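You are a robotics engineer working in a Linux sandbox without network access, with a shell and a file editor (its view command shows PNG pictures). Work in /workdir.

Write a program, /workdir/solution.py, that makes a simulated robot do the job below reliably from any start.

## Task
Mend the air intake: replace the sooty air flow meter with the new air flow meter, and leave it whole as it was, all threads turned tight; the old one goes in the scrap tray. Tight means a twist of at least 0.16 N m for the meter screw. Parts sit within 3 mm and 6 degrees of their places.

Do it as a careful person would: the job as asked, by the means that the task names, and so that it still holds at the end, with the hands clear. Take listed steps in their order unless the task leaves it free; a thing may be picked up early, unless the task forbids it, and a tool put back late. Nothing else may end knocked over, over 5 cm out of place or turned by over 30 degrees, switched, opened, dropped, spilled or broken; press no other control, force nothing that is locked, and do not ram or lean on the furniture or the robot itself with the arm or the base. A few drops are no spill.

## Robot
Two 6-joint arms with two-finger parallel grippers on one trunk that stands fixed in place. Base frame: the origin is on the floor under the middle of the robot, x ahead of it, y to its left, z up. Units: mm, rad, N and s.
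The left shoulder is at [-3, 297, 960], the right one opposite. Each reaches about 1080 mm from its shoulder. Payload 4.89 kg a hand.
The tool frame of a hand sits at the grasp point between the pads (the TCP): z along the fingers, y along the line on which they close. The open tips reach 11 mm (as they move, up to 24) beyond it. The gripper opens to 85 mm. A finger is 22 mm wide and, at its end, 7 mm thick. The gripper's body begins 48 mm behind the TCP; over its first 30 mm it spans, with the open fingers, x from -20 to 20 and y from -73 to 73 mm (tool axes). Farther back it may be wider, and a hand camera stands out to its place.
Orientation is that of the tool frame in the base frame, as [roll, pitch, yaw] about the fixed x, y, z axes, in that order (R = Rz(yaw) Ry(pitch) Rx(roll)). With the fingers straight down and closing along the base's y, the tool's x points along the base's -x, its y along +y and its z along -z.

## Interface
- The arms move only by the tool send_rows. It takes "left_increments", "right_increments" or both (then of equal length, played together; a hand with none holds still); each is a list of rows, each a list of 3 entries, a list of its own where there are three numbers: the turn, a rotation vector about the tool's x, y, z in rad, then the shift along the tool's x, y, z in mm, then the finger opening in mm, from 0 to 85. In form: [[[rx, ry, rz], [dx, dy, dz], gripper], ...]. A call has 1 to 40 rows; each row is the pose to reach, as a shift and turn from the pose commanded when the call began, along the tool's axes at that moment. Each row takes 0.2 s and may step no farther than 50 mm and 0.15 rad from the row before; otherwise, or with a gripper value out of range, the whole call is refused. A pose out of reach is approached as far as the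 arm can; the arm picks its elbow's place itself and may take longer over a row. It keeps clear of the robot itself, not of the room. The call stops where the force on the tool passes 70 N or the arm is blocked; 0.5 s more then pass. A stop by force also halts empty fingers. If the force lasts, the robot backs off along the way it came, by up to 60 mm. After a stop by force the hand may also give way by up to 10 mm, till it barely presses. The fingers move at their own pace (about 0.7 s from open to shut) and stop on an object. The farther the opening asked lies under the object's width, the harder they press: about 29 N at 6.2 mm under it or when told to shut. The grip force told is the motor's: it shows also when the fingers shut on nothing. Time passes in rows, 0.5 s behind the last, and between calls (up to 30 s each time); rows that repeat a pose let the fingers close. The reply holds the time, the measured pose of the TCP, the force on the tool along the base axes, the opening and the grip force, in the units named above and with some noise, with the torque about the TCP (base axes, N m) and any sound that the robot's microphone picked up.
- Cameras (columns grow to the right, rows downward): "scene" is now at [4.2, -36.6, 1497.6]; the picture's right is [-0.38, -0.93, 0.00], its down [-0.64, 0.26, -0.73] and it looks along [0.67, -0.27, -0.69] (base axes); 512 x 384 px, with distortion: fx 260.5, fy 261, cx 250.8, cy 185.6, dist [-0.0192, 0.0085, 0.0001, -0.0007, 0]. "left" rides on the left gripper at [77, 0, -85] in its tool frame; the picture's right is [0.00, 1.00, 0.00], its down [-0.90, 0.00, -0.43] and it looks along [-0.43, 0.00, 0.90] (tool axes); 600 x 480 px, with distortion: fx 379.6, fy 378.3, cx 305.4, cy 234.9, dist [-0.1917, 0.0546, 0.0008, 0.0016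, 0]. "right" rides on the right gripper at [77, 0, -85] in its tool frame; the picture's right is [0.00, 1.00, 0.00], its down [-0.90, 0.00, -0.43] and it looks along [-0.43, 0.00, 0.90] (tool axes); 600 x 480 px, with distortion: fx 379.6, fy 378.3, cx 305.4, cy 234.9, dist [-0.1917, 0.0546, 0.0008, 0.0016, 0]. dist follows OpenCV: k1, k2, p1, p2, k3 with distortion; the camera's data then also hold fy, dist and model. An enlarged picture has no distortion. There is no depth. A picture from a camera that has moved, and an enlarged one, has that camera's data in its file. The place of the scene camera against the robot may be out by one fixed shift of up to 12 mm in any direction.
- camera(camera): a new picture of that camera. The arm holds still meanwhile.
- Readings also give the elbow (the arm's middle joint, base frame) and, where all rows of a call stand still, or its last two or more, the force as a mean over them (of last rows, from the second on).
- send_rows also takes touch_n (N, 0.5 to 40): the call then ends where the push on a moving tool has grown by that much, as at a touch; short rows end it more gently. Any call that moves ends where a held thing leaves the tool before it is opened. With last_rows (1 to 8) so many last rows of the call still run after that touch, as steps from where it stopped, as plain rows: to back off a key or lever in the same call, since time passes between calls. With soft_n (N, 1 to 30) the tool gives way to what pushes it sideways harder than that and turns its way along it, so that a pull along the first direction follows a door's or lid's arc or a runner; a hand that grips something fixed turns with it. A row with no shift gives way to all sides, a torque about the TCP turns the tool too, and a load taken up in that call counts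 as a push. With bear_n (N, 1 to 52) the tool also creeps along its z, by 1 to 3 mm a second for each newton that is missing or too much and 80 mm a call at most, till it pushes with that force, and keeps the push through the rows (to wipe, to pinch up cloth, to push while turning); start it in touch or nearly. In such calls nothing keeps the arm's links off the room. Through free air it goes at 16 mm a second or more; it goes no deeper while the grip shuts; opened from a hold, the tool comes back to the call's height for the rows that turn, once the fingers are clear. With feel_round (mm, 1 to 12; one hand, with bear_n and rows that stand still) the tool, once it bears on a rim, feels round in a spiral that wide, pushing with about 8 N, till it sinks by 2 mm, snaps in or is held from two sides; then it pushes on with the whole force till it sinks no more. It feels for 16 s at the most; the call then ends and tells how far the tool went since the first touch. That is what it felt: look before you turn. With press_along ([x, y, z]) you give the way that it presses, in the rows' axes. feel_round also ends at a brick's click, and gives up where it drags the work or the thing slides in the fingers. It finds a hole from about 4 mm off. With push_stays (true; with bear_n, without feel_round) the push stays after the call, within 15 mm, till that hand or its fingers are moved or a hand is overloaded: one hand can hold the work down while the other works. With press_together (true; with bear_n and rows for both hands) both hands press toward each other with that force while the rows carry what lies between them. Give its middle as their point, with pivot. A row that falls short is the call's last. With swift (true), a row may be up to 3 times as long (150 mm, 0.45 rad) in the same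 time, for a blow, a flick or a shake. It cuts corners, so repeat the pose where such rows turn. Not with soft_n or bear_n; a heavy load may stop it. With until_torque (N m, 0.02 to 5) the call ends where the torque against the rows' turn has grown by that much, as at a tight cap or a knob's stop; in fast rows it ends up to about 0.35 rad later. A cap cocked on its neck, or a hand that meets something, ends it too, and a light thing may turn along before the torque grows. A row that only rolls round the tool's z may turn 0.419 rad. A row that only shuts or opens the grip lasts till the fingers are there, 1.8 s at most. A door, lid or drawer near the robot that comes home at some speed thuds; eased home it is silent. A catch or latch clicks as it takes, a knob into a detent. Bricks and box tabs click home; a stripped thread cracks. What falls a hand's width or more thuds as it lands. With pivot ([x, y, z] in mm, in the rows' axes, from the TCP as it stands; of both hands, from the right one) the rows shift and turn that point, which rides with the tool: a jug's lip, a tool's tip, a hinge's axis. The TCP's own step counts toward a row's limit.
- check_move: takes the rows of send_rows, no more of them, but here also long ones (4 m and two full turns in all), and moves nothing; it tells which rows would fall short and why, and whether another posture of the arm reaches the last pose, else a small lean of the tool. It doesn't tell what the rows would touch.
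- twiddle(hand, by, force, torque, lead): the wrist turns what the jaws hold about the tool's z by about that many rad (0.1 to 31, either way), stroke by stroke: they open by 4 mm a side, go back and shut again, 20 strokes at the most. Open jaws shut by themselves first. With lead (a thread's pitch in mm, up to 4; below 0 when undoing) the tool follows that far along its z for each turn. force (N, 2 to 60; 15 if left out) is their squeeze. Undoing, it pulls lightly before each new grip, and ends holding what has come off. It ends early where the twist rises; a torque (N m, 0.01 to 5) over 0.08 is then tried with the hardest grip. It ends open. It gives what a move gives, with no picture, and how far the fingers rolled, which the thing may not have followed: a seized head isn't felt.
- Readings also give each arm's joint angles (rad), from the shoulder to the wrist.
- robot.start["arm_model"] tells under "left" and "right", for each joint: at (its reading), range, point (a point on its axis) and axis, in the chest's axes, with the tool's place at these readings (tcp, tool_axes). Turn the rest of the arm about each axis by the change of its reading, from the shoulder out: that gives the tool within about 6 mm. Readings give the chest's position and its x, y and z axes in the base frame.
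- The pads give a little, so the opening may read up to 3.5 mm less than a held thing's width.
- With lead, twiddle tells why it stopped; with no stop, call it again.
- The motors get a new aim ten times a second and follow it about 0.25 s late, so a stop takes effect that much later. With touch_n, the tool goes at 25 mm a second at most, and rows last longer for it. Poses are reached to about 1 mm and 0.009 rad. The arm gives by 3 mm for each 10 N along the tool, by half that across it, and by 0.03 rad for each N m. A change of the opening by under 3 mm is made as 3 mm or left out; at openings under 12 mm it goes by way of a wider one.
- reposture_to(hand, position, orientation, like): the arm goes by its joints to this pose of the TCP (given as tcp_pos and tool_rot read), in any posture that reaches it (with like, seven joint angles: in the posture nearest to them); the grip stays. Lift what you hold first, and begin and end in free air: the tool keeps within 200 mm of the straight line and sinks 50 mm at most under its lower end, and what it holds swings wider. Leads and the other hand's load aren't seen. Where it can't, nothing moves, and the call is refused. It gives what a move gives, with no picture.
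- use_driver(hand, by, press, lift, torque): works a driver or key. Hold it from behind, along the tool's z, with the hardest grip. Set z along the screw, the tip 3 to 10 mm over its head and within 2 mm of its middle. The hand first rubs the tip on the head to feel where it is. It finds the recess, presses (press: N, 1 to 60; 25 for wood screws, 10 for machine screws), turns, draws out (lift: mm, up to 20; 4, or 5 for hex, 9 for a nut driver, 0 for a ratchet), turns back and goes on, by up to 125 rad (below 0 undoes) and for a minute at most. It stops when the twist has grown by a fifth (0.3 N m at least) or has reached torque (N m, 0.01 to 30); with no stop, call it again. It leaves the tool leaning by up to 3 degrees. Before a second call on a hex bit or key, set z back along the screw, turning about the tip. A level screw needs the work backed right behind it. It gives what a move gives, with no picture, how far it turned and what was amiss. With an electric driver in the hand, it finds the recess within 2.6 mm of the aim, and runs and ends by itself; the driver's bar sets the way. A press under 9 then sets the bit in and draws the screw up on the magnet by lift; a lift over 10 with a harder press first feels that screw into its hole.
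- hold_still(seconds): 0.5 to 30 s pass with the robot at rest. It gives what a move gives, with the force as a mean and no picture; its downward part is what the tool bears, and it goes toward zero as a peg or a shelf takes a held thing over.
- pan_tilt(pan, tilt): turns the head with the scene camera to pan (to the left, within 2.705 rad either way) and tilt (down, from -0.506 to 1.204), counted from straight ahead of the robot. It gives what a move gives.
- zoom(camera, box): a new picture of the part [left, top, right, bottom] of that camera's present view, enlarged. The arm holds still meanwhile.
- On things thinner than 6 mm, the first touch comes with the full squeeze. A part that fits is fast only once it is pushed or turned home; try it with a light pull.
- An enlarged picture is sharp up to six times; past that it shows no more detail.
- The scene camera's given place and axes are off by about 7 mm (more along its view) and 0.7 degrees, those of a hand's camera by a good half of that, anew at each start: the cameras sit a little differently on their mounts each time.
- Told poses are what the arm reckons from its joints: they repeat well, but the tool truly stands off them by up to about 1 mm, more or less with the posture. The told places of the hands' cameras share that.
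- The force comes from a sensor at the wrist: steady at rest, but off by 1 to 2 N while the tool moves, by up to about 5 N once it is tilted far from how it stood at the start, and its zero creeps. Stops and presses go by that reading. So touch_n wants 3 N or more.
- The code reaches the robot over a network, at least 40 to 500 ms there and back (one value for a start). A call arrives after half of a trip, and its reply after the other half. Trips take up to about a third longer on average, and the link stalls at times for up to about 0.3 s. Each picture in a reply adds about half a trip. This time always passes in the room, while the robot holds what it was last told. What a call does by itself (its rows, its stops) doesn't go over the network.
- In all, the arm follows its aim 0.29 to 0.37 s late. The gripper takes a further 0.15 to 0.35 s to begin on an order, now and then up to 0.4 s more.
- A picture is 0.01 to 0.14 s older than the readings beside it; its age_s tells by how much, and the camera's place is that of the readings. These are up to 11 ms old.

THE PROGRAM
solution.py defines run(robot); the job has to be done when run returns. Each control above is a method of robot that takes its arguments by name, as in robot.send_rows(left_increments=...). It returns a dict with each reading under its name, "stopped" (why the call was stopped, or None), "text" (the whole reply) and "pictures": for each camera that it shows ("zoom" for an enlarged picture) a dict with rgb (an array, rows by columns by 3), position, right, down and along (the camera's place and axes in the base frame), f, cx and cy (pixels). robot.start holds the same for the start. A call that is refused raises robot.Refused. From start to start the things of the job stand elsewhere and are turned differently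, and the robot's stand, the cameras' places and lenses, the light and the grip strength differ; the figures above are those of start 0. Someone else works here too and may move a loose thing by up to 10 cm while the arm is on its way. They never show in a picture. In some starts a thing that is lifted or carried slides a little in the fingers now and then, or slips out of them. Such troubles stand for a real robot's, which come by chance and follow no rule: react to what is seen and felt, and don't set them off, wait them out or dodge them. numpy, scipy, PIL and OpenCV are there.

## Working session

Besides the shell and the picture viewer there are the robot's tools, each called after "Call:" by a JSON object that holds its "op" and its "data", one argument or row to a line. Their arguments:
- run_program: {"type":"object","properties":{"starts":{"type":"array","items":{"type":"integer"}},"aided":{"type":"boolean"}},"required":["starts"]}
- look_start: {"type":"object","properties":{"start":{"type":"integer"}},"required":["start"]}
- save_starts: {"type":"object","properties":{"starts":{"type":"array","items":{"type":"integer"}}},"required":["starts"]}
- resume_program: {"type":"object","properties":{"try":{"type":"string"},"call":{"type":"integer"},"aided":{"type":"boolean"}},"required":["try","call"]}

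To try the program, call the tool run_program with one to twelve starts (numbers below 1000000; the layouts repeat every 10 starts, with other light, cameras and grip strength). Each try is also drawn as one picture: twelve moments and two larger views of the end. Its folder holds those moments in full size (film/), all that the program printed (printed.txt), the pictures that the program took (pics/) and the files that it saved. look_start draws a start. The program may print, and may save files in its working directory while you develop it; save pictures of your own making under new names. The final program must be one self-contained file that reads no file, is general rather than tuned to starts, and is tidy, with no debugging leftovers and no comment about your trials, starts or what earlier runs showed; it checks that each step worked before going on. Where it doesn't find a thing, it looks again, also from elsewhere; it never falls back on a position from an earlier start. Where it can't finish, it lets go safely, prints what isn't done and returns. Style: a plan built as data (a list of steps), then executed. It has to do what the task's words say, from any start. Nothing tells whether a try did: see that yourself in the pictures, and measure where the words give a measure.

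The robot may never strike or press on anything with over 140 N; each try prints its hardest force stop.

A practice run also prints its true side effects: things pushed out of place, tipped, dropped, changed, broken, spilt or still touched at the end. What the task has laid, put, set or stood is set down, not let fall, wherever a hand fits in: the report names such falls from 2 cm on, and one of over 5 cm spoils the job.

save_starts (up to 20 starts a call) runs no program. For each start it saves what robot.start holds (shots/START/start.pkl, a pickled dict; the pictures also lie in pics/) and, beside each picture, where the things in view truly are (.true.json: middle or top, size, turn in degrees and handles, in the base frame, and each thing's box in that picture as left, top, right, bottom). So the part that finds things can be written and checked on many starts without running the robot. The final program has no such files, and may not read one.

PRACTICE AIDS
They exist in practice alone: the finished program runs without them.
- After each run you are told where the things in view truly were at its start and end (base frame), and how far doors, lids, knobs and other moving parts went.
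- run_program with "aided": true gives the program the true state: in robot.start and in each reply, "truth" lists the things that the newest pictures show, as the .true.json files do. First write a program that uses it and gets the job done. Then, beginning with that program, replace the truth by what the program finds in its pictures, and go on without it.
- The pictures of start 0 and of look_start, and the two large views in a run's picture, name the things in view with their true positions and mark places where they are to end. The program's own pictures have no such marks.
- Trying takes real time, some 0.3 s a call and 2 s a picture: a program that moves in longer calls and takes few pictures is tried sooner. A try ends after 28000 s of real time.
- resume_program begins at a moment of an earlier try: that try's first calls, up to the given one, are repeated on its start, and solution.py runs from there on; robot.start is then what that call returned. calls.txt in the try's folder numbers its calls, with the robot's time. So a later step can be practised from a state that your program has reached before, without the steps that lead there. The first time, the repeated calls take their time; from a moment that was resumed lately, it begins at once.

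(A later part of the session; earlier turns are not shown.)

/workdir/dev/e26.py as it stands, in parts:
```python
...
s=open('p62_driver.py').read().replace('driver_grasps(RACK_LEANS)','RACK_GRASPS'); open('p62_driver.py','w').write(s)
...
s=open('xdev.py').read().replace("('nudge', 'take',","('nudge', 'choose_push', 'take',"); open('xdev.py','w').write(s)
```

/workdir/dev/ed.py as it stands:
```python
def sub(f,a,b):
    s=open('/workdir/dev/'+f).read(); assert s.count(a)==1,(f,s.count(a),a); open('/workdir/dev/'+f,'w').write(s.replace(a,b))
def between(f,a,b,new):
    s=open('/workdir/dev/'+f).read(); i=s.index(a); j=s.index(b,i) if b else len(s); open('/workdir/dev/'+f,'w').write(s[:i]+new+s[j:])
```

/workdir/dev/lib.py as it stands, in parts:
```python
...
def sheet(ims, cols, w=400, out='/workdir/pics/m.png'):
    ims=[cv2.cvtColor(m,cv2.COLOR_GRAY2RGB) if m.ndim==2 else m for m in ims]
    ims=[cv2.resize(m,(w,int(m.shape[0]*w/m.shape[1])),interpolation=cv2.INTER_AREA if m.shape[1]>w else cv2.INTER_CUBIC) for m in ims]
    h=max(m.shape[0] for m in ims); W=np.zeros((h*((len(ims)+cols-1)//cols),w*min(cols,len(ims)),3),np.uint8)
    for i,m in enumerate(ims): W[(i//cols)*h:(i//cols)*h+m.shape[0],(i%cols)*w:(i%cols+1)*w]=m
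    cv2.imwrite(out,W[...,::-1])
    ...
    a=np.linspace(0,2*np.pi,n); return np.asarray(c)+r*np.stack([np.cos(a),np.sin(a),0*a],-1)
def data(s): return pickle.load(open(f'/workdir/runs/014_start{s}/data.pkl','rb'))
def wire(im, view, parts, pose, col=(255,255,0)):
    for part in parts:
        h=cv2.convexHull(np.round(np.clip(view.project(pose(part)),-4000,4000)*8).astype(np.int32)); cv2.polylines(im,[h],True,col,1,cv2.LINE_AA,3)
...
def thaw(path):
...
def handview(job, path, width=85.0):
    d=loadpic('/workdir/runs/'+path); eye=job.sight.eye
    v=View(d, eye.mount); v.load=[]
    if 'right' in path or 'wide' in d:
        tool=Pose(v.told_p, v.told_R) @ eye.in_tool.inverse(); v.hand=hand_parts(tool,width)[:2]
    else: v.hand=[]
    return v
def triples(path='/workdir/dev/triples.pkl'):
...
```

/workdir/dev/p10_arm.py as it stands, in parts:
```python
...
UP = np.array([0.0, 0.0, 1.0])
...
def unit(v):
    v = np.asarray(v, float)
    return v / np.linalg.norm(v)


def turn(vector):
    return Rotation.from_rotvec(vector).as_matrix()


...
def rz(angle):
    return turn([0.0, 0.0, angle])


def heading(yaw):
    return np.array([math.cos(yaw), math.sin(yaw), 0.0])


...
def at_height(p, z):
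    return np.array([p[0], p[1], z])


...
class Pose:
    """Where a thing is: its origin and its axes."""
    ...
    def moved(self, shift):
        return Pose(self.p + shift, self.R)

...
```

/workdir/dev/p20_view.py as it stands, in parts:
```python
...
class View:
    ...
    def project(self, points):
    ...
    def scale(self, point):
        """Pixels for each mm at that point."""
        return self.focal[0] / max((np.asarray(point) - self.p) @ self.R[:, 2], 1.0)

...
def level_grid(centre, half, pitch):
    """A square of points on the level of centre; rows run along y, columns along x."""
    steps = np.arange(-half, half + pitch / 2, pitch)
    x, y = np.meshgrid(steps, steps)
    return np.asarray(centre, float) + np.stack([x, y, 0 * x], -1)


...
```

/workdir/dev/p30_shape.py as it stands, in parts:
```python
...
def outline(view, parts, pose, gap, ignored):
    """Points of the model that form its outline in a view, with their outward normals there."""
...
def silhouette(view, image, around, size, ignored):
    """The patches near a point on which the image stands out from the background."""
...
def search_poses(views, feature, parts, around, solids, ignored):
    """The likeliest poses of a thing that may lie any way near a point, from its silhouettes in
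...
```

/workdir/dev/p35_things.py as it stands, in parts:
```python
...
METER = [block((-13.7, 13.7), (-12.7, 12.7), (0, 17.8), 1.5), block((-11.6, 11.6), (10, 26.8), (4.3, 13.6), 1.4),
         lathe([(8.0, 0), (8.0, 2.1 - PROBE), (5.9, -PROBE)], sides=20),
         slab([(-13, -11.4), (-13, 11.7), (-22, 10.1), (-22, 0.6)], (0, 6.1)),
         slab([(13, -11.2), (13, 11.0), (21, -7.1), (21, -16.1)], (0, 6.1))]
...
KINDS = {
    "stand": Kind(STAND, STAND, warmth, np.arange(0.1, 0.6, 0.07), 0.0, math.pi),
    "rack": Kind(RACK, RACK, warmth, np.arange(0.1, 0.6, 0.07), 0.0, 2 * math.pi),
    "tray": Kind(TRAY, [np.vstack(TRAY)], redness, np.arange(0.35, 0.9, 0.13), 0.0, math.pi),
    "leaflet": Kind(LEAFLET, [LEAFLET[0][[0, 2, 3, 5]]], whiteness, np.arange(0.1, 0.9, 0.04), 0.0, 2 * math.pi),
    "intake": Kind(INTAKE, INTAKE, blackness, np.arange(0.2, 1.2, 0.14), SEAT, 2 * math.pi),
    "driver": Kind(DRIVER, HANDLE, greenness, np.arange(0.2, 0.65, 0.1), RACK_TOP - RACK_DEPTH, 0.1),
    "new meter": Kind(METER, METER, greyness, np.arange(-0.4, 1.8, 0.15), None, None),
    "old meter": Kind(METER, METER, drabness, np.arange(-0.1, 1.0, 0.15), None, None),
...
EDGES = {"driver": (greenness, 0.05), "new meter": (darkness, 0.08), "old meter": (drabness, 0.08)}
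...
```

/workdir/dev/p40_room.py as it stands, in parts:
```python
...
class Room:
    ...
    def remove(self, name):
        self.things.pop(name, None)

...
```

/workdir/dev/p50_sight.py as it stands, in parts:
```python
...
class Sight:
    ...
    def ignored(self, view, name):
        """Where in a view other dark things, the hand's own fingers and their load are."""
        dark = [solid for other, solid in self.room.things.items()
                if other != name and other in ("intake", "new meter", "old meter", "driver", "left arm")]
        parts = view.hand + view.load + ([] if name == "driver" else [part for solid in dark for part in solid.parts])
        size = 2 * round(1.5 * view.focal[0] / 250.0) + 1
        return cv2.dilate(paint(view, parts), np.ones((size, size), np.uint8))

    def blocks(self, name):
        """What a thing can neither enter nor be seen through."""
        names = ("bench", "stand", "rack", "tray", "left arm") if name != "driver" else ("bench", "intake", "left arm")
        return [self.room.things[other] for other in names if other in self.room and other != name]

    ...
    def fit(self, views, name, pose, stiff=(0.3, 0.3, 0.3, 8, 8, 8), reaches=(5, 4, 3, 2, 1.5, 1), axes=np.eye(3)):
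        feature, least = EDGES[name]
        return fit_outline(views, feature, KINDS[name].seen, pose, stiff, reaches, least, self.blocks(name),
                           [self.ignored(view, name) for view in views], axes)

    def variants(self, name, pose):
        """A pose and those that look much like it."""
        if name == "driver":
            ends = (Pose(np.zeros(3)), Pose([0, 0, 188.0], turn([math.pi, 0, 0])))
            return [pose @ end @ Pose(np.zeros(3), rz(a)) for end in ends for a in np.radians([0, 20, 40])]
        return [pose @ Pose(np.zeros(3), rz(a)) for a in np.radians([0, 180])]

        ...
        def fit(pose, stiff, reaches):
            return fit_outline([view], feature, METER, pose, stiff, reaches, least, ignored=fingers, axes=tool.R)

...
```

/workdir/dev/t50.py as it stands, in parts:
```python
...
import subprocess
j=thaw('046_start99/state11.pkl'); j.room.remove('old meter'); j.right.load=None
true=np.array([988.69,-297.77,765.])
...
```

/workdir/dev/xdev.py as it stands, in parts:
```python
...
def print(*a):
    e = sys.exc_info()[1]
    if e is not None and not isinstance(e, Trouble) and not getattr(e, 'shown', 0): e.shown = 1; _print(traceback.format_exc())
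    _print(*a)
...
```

View /workdir/pics/m.png

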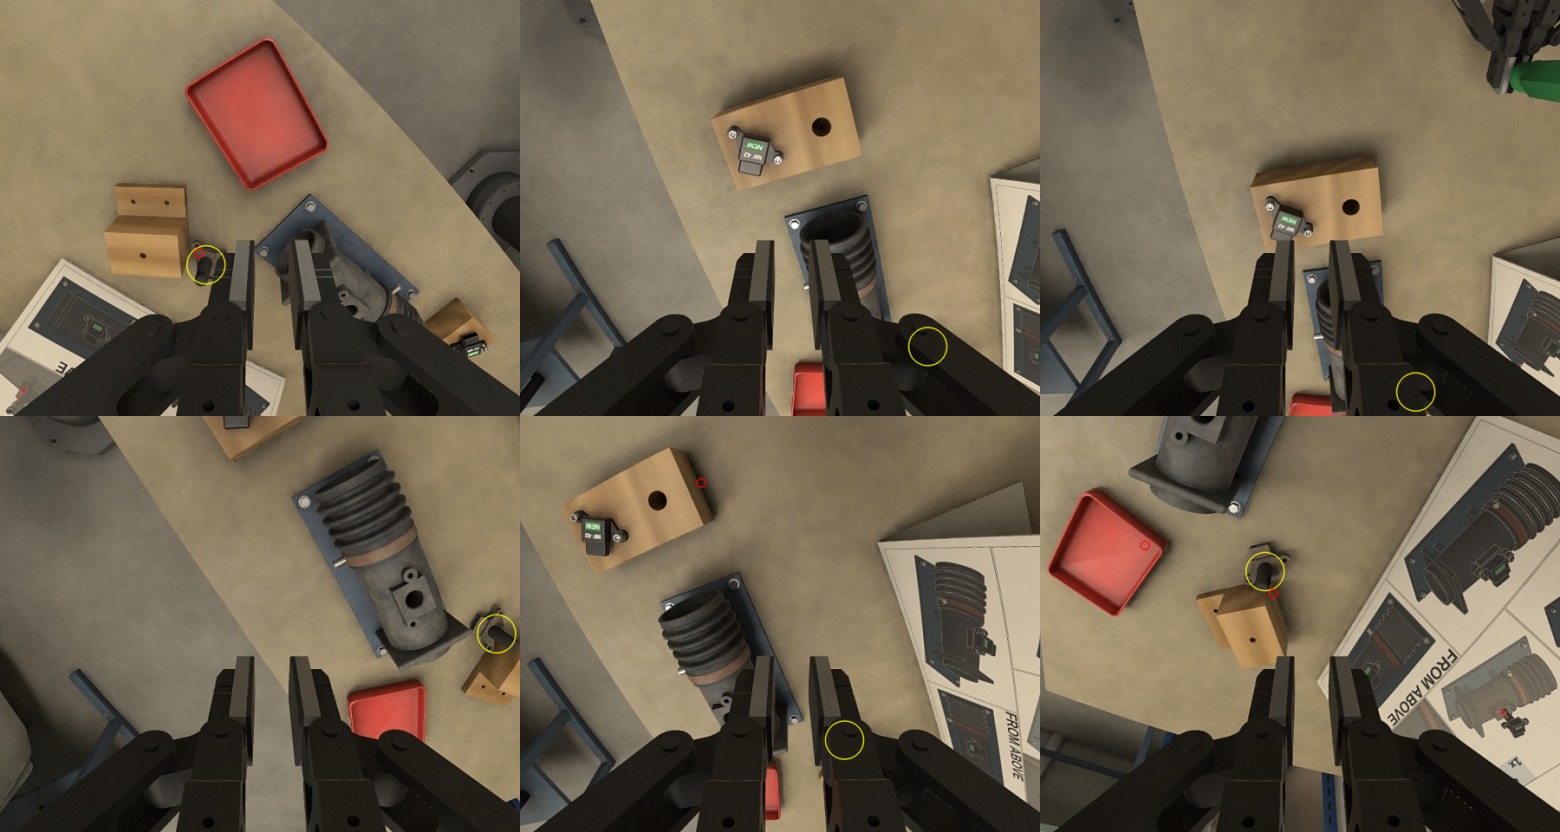

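```bash
cd /workdir/dev; grep -A1 "find_loose.*old meter" ../runs/046_start99/printed.txt | grep shares | head -3 | cut -c1-700; cat > t51.py <<'E'
from lib import *
import glob
j=thaw('046_start99/state11.pkl'); j.room.remove('old meter'); j.right.load=None
true=Pose([988.69,-297.77,759.08],rz(math.radians(-95.2))@turn([math.pi,0,0]))
F=sorted(glob.glob('/workdir/runs/046_start99/pics/*.png'),key=lambda f:int(f.split('/')[-1].split('_')[0]))
ims=[]; name='old meter'; kind=KINDS[name]; s=j.sight
for n,place in ((547,[996,-316,765]),(773,[1020,-300,765]),(1055,[996,-317,765])):
    k=[i for i,f in enumerate(F) if f.endswith(f'/{n}_right.png')][0]
    if n==773: k+=3
    views=[handview(j,f.replace('/workdir/runs/',''),14.0) for f in F[k+1:k+4]]; place=np.array(place,float)
    ign=[s.ignored(v,name) for v in views]
    G=search_poses(views,kind.feature,kind.seen,place,s.blocks(name),ign)
    fits=[s.fit(views,name,p) for g in G for p in s.variants(name,g)]
    print(n,F[k+1:k+4][0][-14:],[(f[0],round(f[1],2)) for f in fits], 'true',s.fit(views,name,true))
    for v,m in zip(views,ign):
        im=v.rgb.copy(); sil=silhouette(v,kind.feature(v),place,40,m)
        cv2.drawContours(im,cv2.findContours(sil,cv2.RETR_LIST,cv2.CHAIN_APPROX_NONE)[0],-1,(255,0,0),1)
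        if fits: wire(im,v,METER,max(fits,key=lambda f:f[1])[0])
        ims.append(im)
sheet(ims,3,440)
E
python3 t51.py
```

```text
[ 746 1418.0]        shares [0.1, 0.1, 0.22, 0.15, 0.17, 0.14, 0.0, 0.0, 0.0, 0.0, 0.0, 0.0, 0.17, 0.2, 0.2, 0.2, 0.2, 0.17, 0.0, 0.0, 0.0, 0.0, 0.0, 0.0, 0.0, 0.0, 0.0, 0.0, 0.0, 0.0, 0.0, 0.0, 0.0, 0.0, 0.0, 0.0, 0.0, 0.0, 0.0, 0.0, 0.0, 0.0, 0.07, 0.06, 0.07, 0.03, 0.2, 0.06, 0.1, 0.13, 0.16, 0.18, 0.13, 0.14, 0.09, 0.03, 0.05, 0.06, 0.1, 0.09, 0.03, 0.02, 0.1, 0.09, 0.05, 0.03, 0.1, 0.06, 0.09, 0.1, 0.06, 0.07, 0.0, 0.0, 0.0, 0.0, 0.0, 0.0, 0.12, 0.06, 0.12, 0.08, 0.1, 0.07, 0.0, 0.0, 0.0, 0.0, 0.0, 0.0, 0.02, 0.01, 0.15, 0.05, 0.03, 0.06, 0.01, 0.0, 0.03, 0.02, 0.03, 0.0, 0.02, 0.01, 0.03, 0.0, 0.02, 0.02, 0.08, 0.06, 0.07, 0.04, 0.04, 0.05, 0.04, 0.03, 0.04, 0.03, 0.04, 0.02, 0.1, 0.09
[ 984 1812.1]        shares [0.03, 0.05, 0.03, 0.03, 0.02, 0.02, 0.11, 0.11, 0.2, 0.15, 0.2, 0.17, 0.0, 0.0, 0.0, 0.0, 0.0, 0.0, 0.1, 0.12, 0.16, 0.15, 0.17, 0.13, 0.0, 0.0, 0.0, 0.0, 0.0, 0.0, 0.0, 0.0, 0.0, 0.0, 0.0, 0.0, 0.0, 0.0, 0.0, 0.0, 0.0, 0.0, 0.0, 0.0, 0.0, 0.0, 0.0, 0.0, 0.08, 0.08, 0.17, 0.19, 0.08, 0.03, 0.12, 0.08, 0.1, 0.13, 0.16, 0.14, 0.18, 0.14, 0.07, 0.06, 0.11, 0.07, 0.14, 0.12, 0.18, 0.09, 0.1, 0.08, 0.07, 0.08, 0.03, 0.02, 0.05, 0.05, 0.0, 0.0, 0.0, 0.0, 0.0, 0.0, 0.02, 0.03, 0.02, 0.03, 0.02, 0.02, 0.03, 0.03, 0.05, 0.07, 0.05, 0.04, 0.04, 0.03, 0.06, 0.05, 0.06, 0.03, 0.11, 0.13, 0.14, 0.14, 0.03, 0.02, 0.13, 0.11, 0.11, 0.11, 0.1, 0.07]
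[1033 1891.7]        shares [0.12, 0.08, 0.2, 0.17, 0.16, 0.16, 0.0, 0.0, 0.0, 0.0, 0.0, 0.0, 0.63, 0.2, 0.17, 0.2, 0.27, 0.2]
547 s/550_zoom.png [(P([1001.837 -305.387  759.752] y-80.2 t91.5), np.float64(0.1)), (P([1002.512 -305.682  757.841] y91.8 t95.6), np.float64(0.09)), (P([ 996.383 -298.627  759.885] y92.3 t168.1), np.float64(0.22)), (P([1000.21  -300.042  760.718] y-93.7 t162.3), np.float64(0.15)), (P([1007.511 -307.792  751.886] y-76.9 t97.5), np.float64(0.09)), (P([1006.397 -307.915  752.538] y106.1 t101.2), np.float64(0.08))] true (P([ 988.679 -297.64   758.859] y-95.1 t179.7), np.float64(0.6008119079837618))
773 s/785_zoom.png [(P([1001.955 -298.283  763.928] y-70.6 t82.5), np.float64(0.12)), (P([1002.216 -299.722  761.698] y111.7 t81.9), np.float64(0.12)), (P([1003.401 -303.63   758.536] y-78.2 t92.1), np.float64(0.11)), (P([1002.011 -301.787  756.902] y106.5 t86.7), np.float64(0.11)), (P([1010.72  -297.398  761.862] y-12.0 t138.6), np.float64(0.1)), (P([1009.452 -297.505  760.086] y-179.9 t141.6), np.float64(0.07))] true (P([ 988.762 -297.602  758.925] y-95.1 t179.8), np.float64(0.606020942408377))
1055 /1058_zoom.png [(P([1001.455 -305.593  760.14 ] y-80.3 t91.4), np.float64(0.11)), (P([1004.69  -302.313  755.633] y87.4 t100.7), np.float64(0.08)), (P([ 996.385 -298.682  759.917] y92.7 t168.2), np.float64(0.2)), (P([ 999.025 -299.068  760.278] y-89.9 t164.5), np.float64(0.17)), (P([1000.077 -303.419  761.357] y-104.5 t160.8), np.float64(0.17)), (P([ 995.578 -305.869  761.163] y89.9 t163.7), np.float64(0.15))] true (P([ 988.783 -297.678  758.879] y-95.1 t179.8), np.float64(0.5915875169606513))
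```

View /workdir/pics/m.png

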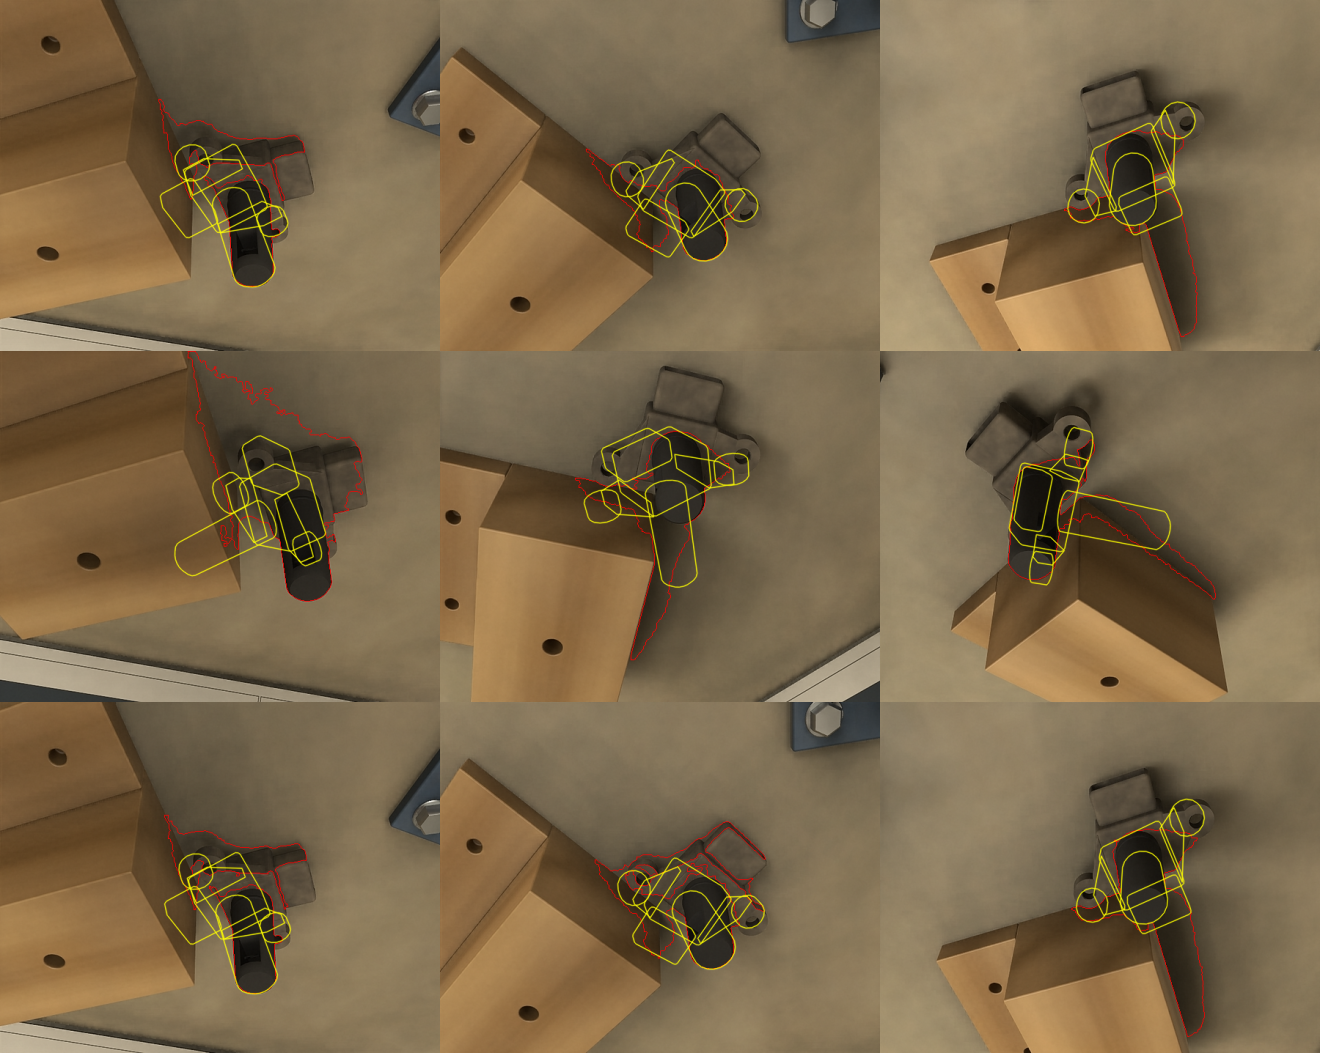

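```bash
cd /workdir/dev; cat >> p30_shape.py <<'E'


def sweep_poses(views, feature, parts, poses, least, ignored):
    """Of some poses, each shifted about on its level, those whose outlines lie best on sharp edges."""
    shifts, edges = level_grid(np.zeros(3), 36.0, 3.0).reshape(-1, 1, 3), []
    for view, mask in zip(views, ignored):
        down, right = np.gradient(feature(view))
        spread = cv2.getStructuringElement(cv2.MORPH_ELLIPSE, (2 * round(2.0 * view.scale(poses[0].p)) + 1,) * 2)
        falls = [-2.0 * (math.cos(a) * right + math.sin(a) * down) for a in np.radians(np.arange(0, 360, 30))]
        sharp = [(fall > np.maximum(least, 1.8 * np.hypot(right, down))) & (mask == 0) for fall in falls]
        edges.append(np.array([cv2.dilate(edge.astype(np.uint8), spread) for edge in sharp]))
    ranked = []
    for pose in poses:
        score = 0.0
        for view, edge in zip(views, edges):
            points, normals = outline(view, parts, pose, 3.0 * view.scale(pose.p), 0)
            pixels = np.clip(view.project(points + shifts), 0, view.size - 1).astype(int)
            ways = np.round(np.arctan2(normals[:, 1], normals[:, 0]) / math.radians(30)).astype(int)
            score += edge[ways, pixels[..., 1], pixels[..., 0]].sum(axis=1) / (len(points) + 10.0)
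        ranked.append((score.max(), pose.moved(shifts[score.argmax(), 0])))
    return [pose for _, pose in sorted(ranked, key=lambda r: -r[0])[:6]]
E
cat > e30.py <<'E'
from ed import *
between('p35_things.py','# What points up in a meter','def lying_drivers','''# What points up in a meter that lies at rest; the first, with the connector up, is the handiest.
RESTS = [(0.13, 0.98, 0.15), (0.0, -0.93, 0.37), (0.57, -0.72, 0.39), (-0.82, -0.49, 0.3)]
# From these it tips over into one of them.
TIPPED = [heading(angle) + z * UP for z in (-0.4, 0.8) for angle in np.radians(np.arange(0, 360, 45))]


def lying_meters(place, rests=RESTS, step=30):
    """Poses at which a meter lies about a place with one of some ways up, turned in steps of so many degrees."""
    corners = np.vstack(METER)
    poses = []
    for up in map(unit, rests):
        axes = turn(math.acos(up[2]) * unit(np.cross(up, UP)))
        turned = corners @ axes.T
        origin = -at_height((turned.min(axis=0) + turned.max(axis=0)) / 2, turned[:, 2].min())
        poses += [Pose(place, rz(yaw)) @ Pose(origin, axes) for yaw in np.radians(np.arange(0, 360, step))]
    return poses


''')
E
python3 e30.py
cat > t52.py <<'E'
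from lib import *
import glob
j=thaw('046_start99/state11.pkl'); j.room.remove('old meter'); j.right.load=None
F=sorted(glob.glob('/workdir/runs/046_start99/pics/*.png'),key=lambda f:int(f.split('/')[-1].split('_')[0]))
name='old meter'; kind=KINDS[name]; s=j.sight
R=RESTS+[(0.01,0,-1)]
def go(s,views,name,place):
    ign=[s.ignored(v,name) for v in views]; t0=time.time()
    G=sweep_poses(views,EDGES[name][0],METER,lying_meters(at_height(place,s.level),R,12),EDGES[name][1],ign); t1=time.time()
    fits=[s.fit(views,name,p) for p in G]
    return [(f[0],round(float(f[1]),2)) for f in fits],round(t1-t0,1)
for n,place in ((547,[996,-316,765]),(773,[1020,-300,765]),(1055,[996,-317,765])):
    k=[i for i,f in enumerate(F) if f.endswith(f'/{n}_right.png')][0]
    if n==773: k+=3
    views=[handview(j,f.replace('/workdir/runs/',''),14.0) for f in F[k+1:k+4]]; place=np.array(place,float)
    f,t=go(s,views,name,place); print(n,t,[x[1] for x in f],max(f,key=lambda x:x[1])[0])
for tag,views,s,P in triples():
    nm=[n for n in ('new meter','old meter','driver') if n in str(tag)]
    if nm==['driver']: continue
    nm=nm[0] if nm else 'new meter'
    f,t=go(s,views,nm,P([0,0,-10])+[12,-12,0]); print(tag,P,t,[x[1] for x in f],max(f,key=lambda x:x[1])[0])
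E
python3 t52.py
```

```text
547 1.8 [0.6, 0.6, 0.28, 0.61, 0.28, 0.26] P([ 988.679 -297.64   758.86 ] y-95.1 t179.7)
773 1.8 [0.61, 0.61, 0.61, 0.26, 0.25, 0.32] P([ 988.762 -297.6    758.924] y-95.1 t179.8)
1055 1.8 [0.59, 0.59, 0.59, 0.27, 0.26, 0.3] P([ 988.781 -297.68   758.88 ] y-95.1 t179.8)
014_20 P([ 635.767 -181.551  789.885] y96.6 t3.8) 1.8 [0.2, 0.14, 0.19, 0.22, 0.17, 0.23] P([ 648.351 -163.665  760.179] y-103.3 t76.3)
014_21 P([714.555 -73.335 790.582] y-2.0 t4.2) 1.9 [0.17, 0.23, 0.25, 0.08, 0.17, 0.15] P([712.06  -54.841 764.345] y110.7 t74.1)
014_22 P([902.823  49.316 764.555] y-133.6 t65.8) 1.2 [0.84, 0.84, 0.77, 0.48, 0.38, 0.49] P([902.805  49.321 764.575] y-133.6 t65.7)
014_23 P([ 634.232 -170.392  755.682] y-123.2 t81.3) 1.8 [0.79, 0.79, 0.22, 0.34, 0.41, 0.35] P([ 634.22  -170.391  755.691] y-123.2 t81.3)
014_24 P([ 720.139 -135.801  754.935] y83.2 t81.1) 1.7 [0.69, 0.69, 0.48, 0.39, 0.58, 0.65] P([ 720.137 -135.802  754.935] y83.2 t81.1)
014_25 P([ 511.295 -127.181  754.99 ] y-25.1 t81.4) 1.6 [0.74, 0.74, 0.28, 0.26, 0.22, 0.19] P([ 511.289 -127.191  755.008] y-25.1 t81.3)
014_26 P([571.751 -31.973 754.337] y-0.5 t81.1) 1.7 [0.84, 0.84, 0.34, 0.32, 0.27, 0.23] P([571.748 -31.975 754.34 ] y-0.5 t81.1)
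014_27 P([ 654.271 -102.623  755.075] y-102.9 t81.5) 1.9 [0.81, 0.23, 0.81, 0.26, 0.81, 0.2] P([ 654.268 -102.622  755.074] y-102.9 t81.5)
014_28 P([628.04   14.877 789.442] y152.3 t5.4) 1.9 [0.2, 0.17, 0.2, 0.2, 0.22, 0.21] P([660.969  34.967 757.821] y-31.9 t78.9)
014_29 P([ 601.026 -218.821  754.348] y-40.9 t81.2) 1.8 [0.79, 0.79, 0.3, 0.79, 0.23, 0.19] P([ 601.027 -218.822  754.346] y-40.9 t81.2)
029_41_029 P([714.44  -72.585 788.956] y-1.8 t4.2) 1.8 [0.14, 0.15, 0.24, 0.22, 0.15, 0.14] P([705.026 -65.489 759.953] y-36.9 t175.3)
029_42_049 P([903.61   48.947 764.269] y-134.5 t65.6) 1.9 [0.73, 0.72, 0.33, 0.35, 0.25, 0.39] P([903.612  48.943 764.265] y-134.5 t65.6)
029_43_030 P([ 633.652 -171.095  753.161] y-123.0 t81.4) 1.9 [0.77, 0.77, 0.33, 0.28, 0.29, 0.43] P([ 633.652 -171.095  753.155] y-123.0 t81.4)
030_40_035 P([ 635.976 -181.021  790.275] y97.0 t3.7) 1.9 [0.23, 0.36, 0.18, 0.24, 0.19, 0.32] P([ 617.969 -174.952  762.729] y-34.6 t172.4)
030_42_035 P([903.72   48.874 765.154] y-134.3 t65.7) 1.8 [0.75, 0.39, 0.75, 0.35, 0.28, 0.39] P([903.715  48.877 765.158] y-134.2 t65.7)
030_43_044 P([ 633.72  -171.122  752.973] y-122.6 t81.0) 1.7 [0.75, 0.39, 0.75, 0.34, 0.44, 0.33] P([ 633.714 -171.119  752.974] y-122.6 t81.0)
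030_44_035 P([ 719.115 -135.684  755.457] y82.6 t82.1) 1.7 [0.64, 0.64, 0.33, 0.43, 0.39, 0.13] P([ 719.108 -135.682  755.458] y82.6 t82.1)
030_46_035 P([571.653 -32.326 755.274] y-0.6 t81.3) 1.7 [0.74, 0.74, 0.26, 0.24, 0.3, 0.33] P([571.655 -32.324 755.273] y-0.6 t81.3)
030_47_035 P([ 653.795 -102.596  754.449] y-103.1 t81.4) 1.8 [0.74, 0.27, 0.62, 0.33, 0.48, 0.23] P([ 653.795 -102.598  754.448] y-103.1 t81.4)
030_48_035 P([627.368  15.036 789.545] y152.4 t5.8) 1.8 [0.16, 0.21, 0.13, 0.19, 0.19, 0.14] P([631.551   5.667 772.641] y76.2 t65.9)
030_48_046 P([627.404  14.945 789.453] y152.4 t5.5) 1.8 [0.18, 0.14, 0.1, 0.16, 0.15, 0.16] P([634.084  17.075 767.061] y178.3 t68.9)
030_49_035 P([ 601.263 -219.249  754.291] y-40.4 t81.3) 1.7 [0.77, 0.77, 0.32, 0.39, 0.23, 0.39] P([ 601.267 -219.249  754.29 ] y-40.4 t81.3)
```

```bash
cd /workdir; cat runs/0{38,39,40,41,42,43,44,45,46}_*/printed.txt | grep -v "^\[" | grep -v "^\.\.\." | grep -i screw | sort | uniq -c | sort -rn | cut -c1-140; cat runs/04[36]_*/printed.txt | grep -c "insert_screw"; cat runs/04[36]_*/printed.txt | grep -B4 "insert_screw" | grep "feel.*3.00, 1.00" | sed 's/.*-> //' | awk '{printf "%s ", $1}'; echo; cat runs/04[36]_*/printed.txt | grep -B2 "take_screw" | grep "grip" | sed 's/.*-> //' | awk '{printf "%s ", $1}'; echo; grep -A40 "==== 9" runs/046_start91/printed.txt | cut -c1-170 | head -30
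```

```text
     19 undo the first screw: the hand cannot get at the driver
     10 move the first screw to the new meter: the right arm finds no way to [705. 186. 988.]
      6 push the new meter home: a screw is missing from the new meter
      4 undo the second screw: the driver does not turn the screw out
      4 undo the first screw: the driver slipped out of the fingers
      3 undo the second screw: the driver has shifted in the fingers
      3 undo the first screw: the driver does not turn the screw out
      2 move the first screw to the new meter: the driver slipped out of the fingers
      2 drive the second screw tight: the driver does not turn the screw down
      1 undo the second screw: the driver is no longer where it was
      1 undo the first screw: the driver has shifted in the fingers
      1 move the second screw to the new meter: the driver has shifted in the fingers
      1 move the second screw to the new meter: the driver does not turn the screw out
      1 move the first screw to the new meter: the screw does not go into the ear
      1 drive the first screw tight: the driver has shifted in the fingers
      1 drive the first screw tight: the driver does not turn the screw down
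29
0.27 0.29 1.06 -0.21 0.13 5.61 0.43 -0.27 0.26 -0.29 -0.11 -0.15 0.07 -0.49 -0.47 0.21 -0.08 0.01 0.16 -0.51 0.05 -0.19 -0.25 1.01 0.45 5.90 10.20 0.19 -0.04 -0.15 0.35 
8.80 8.80 8.70 9.10 8.70 8.70 8.80 8.80 8.80 8.80 8.80 8.80 8.80 8.80 8.70 8.70 8.80 8.80 8.90 9.20 8.80 8.80 8.80 8.80 8.80 8.80 20.00 20.00 20.00 8.80 8.80 
[ 264  478.4] ==== 9 move the first screw to the new meter
[ 264  478.4]   place_for_load  -> P([642.35 159.43 805.32] y45.0 t0.0)  
[ 267  483.1]   see_handle [] -> P([ 0.99 -0.1  98.57] y-179.9 t179.7)  
[ 270  489.5]   feel [P([643.01 159.53 903.88] y-135.0 t179.7), 6.00, 5.00] -> 0.22 r p=[643.7 159.7 904.1] f=[-1.  -0.1  0. ] m=[ 0.04 -0.14 -0.01] w=26.9 q5=-0.16 
[ 271  491.3]   grip [0.00] -> 5.60 l p=[637.5 165.4 844.7] f=[-1.2  3.  -1.3] m=[-0.28 -0.22 -0.05] w=5.6 q5=-0.46 
[ 272  493.1]     grip [40.90] -> 41.60 r p=[643.6 159.6 904.1] f=[-0.4 -0.1  0.1] m=[ 0.02 -0.04 -0.01] w=41.6 q5=-0.17 
[ 273  495.2]   let_go [] -> None  
[ 273  495.2] pass_driver [None] -> True  
[ 279  507.2] find_near [new meter] -> P([650.6  -94.64 790.32] y-60.8 t0.0)  
[ 279  507.2]      shares [0.77, 0.67]
[ 291  525.8] see_screw [P([ 812.85 -269.15  835.32] y-44.8 t0.0), 0] -> [ 798.63 -247.31  849.72]  
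[ 294  533.3]   feel [P([ 796.15 -244.85  866.39] y135.2 t180.0), 5.00, 2.00] -> -0.09 r p=[ 796.1 -244.6  866.3] f=[-0.3 -0.4  0.3] m=[ 0.07 -0.02  0.  ] w=20.3 q5=0.84 
[ 295  534.9]   grip [0.00] -> 8.80 r p=[ 796.1 -244.6  866.5] f=[-0.5 -0.5  0.3] m=[ 0.09 -0.06  0.  ] w=8.8 q5=0.84 
[ 296  538.0]   feel [P([ 796.13 -244.74  891.4 ] y135.3 t179.9), 15.00, 2.50] -> -0.20 r p=[ 796.3 -244.5  891.6] f=[-0.6 -0.4 -0.2] m=[ 0.08 -0.07 -0.03] w=8.8 q5=0.84 
[ 296  538.0] take_screw [[ 798.63 -247.31  849.72], 0] -> True  
[ 300  546.5]   feel [P([640.95 -67.15 822.39] y119.2 t180.0), 3.00, 1.00] -> 0.01 r p=[641.2 -67.  822.4] f=[-0.3  0.4  0.5] m=[-0.05 -0.02 -0.01] w=8.8 q5=1.41 
[ 301  548.2]   grip [20.00] -> 19.60 r p=[641.3 -67.  822.4] f=[-0.1  0.3  0.6] m=[-0.03  0.01  0.  ] w=19.6 q5=1.41 
[ 302  550.1] insert_screw [P([650.6  -94.64 790.32] y-60.8 t0.0), 0] -> None  
[ 314  566.0] see_screw [P([650.6  -94.64 790.32] y-60.8 t0.0), 0] -> [643.19 -70.63 807.15]  
[ 314  566.0] ==== 10 move the second screw to the new meter
[ 321  578.9] find_near [new meter] -> P([650.72 -94.6  790.32] y-60.5 t0.0)  
[ 321  578.9]      shares [0.81, 0.74]
[ 333  596.7] see_screw [P([ 812.85 -269.15  835.32] y-44.8 t0.0), 1] -> [ 822.   -293.65  850.38]  
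[ 336  605.9]   feel [P([ 824.48 -296.12  867.05] y-44.8 t180.0), 5.00, 2.00] -> 0.25 r p=[ 825.  -295.8  867.3] f=[0.5 0.3 0.1] m=[-0.05  0.08 -0.01] w=19.6 q5=-2.37 
[ 337  607.5]   grip [0.00] -> 8.80 r p=[ 825.  -295.8  867.5] f=[0.6 0.3 0.2] m=[-0.04  0.1   0.  ] w=8.8 q5=-2.37 
[ 338  610.6]   feel [P([ 824.71 -295.98  892.21] y-44.8 t179.9), 15.00, 2.50] -> 0.31 r p=[ 824.7 -295.8  891.9] f=[ 0.1 -0.3 -0.4] m=[ 0.04  0.01 -0.04] w=8.8 q5=-2.37 
[ 338  610.6] take_screw [[ 822.   -293.65  850.38], 1] -> True  
[ 342  620.0]        stop: stopped in row 10 (right hand): the force on the tool changed by as much as was asked; the commanded pose now lies on the row's line, as far al
[ 342  620.0]   feel [P([ 654.77 -124.07  822.73] y-60.5 t180.0), 3.00, 1.00] -> 0.16 r p=[ 654.9 -124.2  822.9] f=[-0.9  0.   0.7] m=[ 0.01 -0.14 -0.01] w=8.8 q5=-1.82 
[ 343  621.7]   grip [20.00] -> 19.60 r p=[ 654.9 -124.2  822.9] f=[-1.  -0.3  0.6] m=[ 0.04 -0.13 -0.02] w=19.6 q5=-1.82 
```

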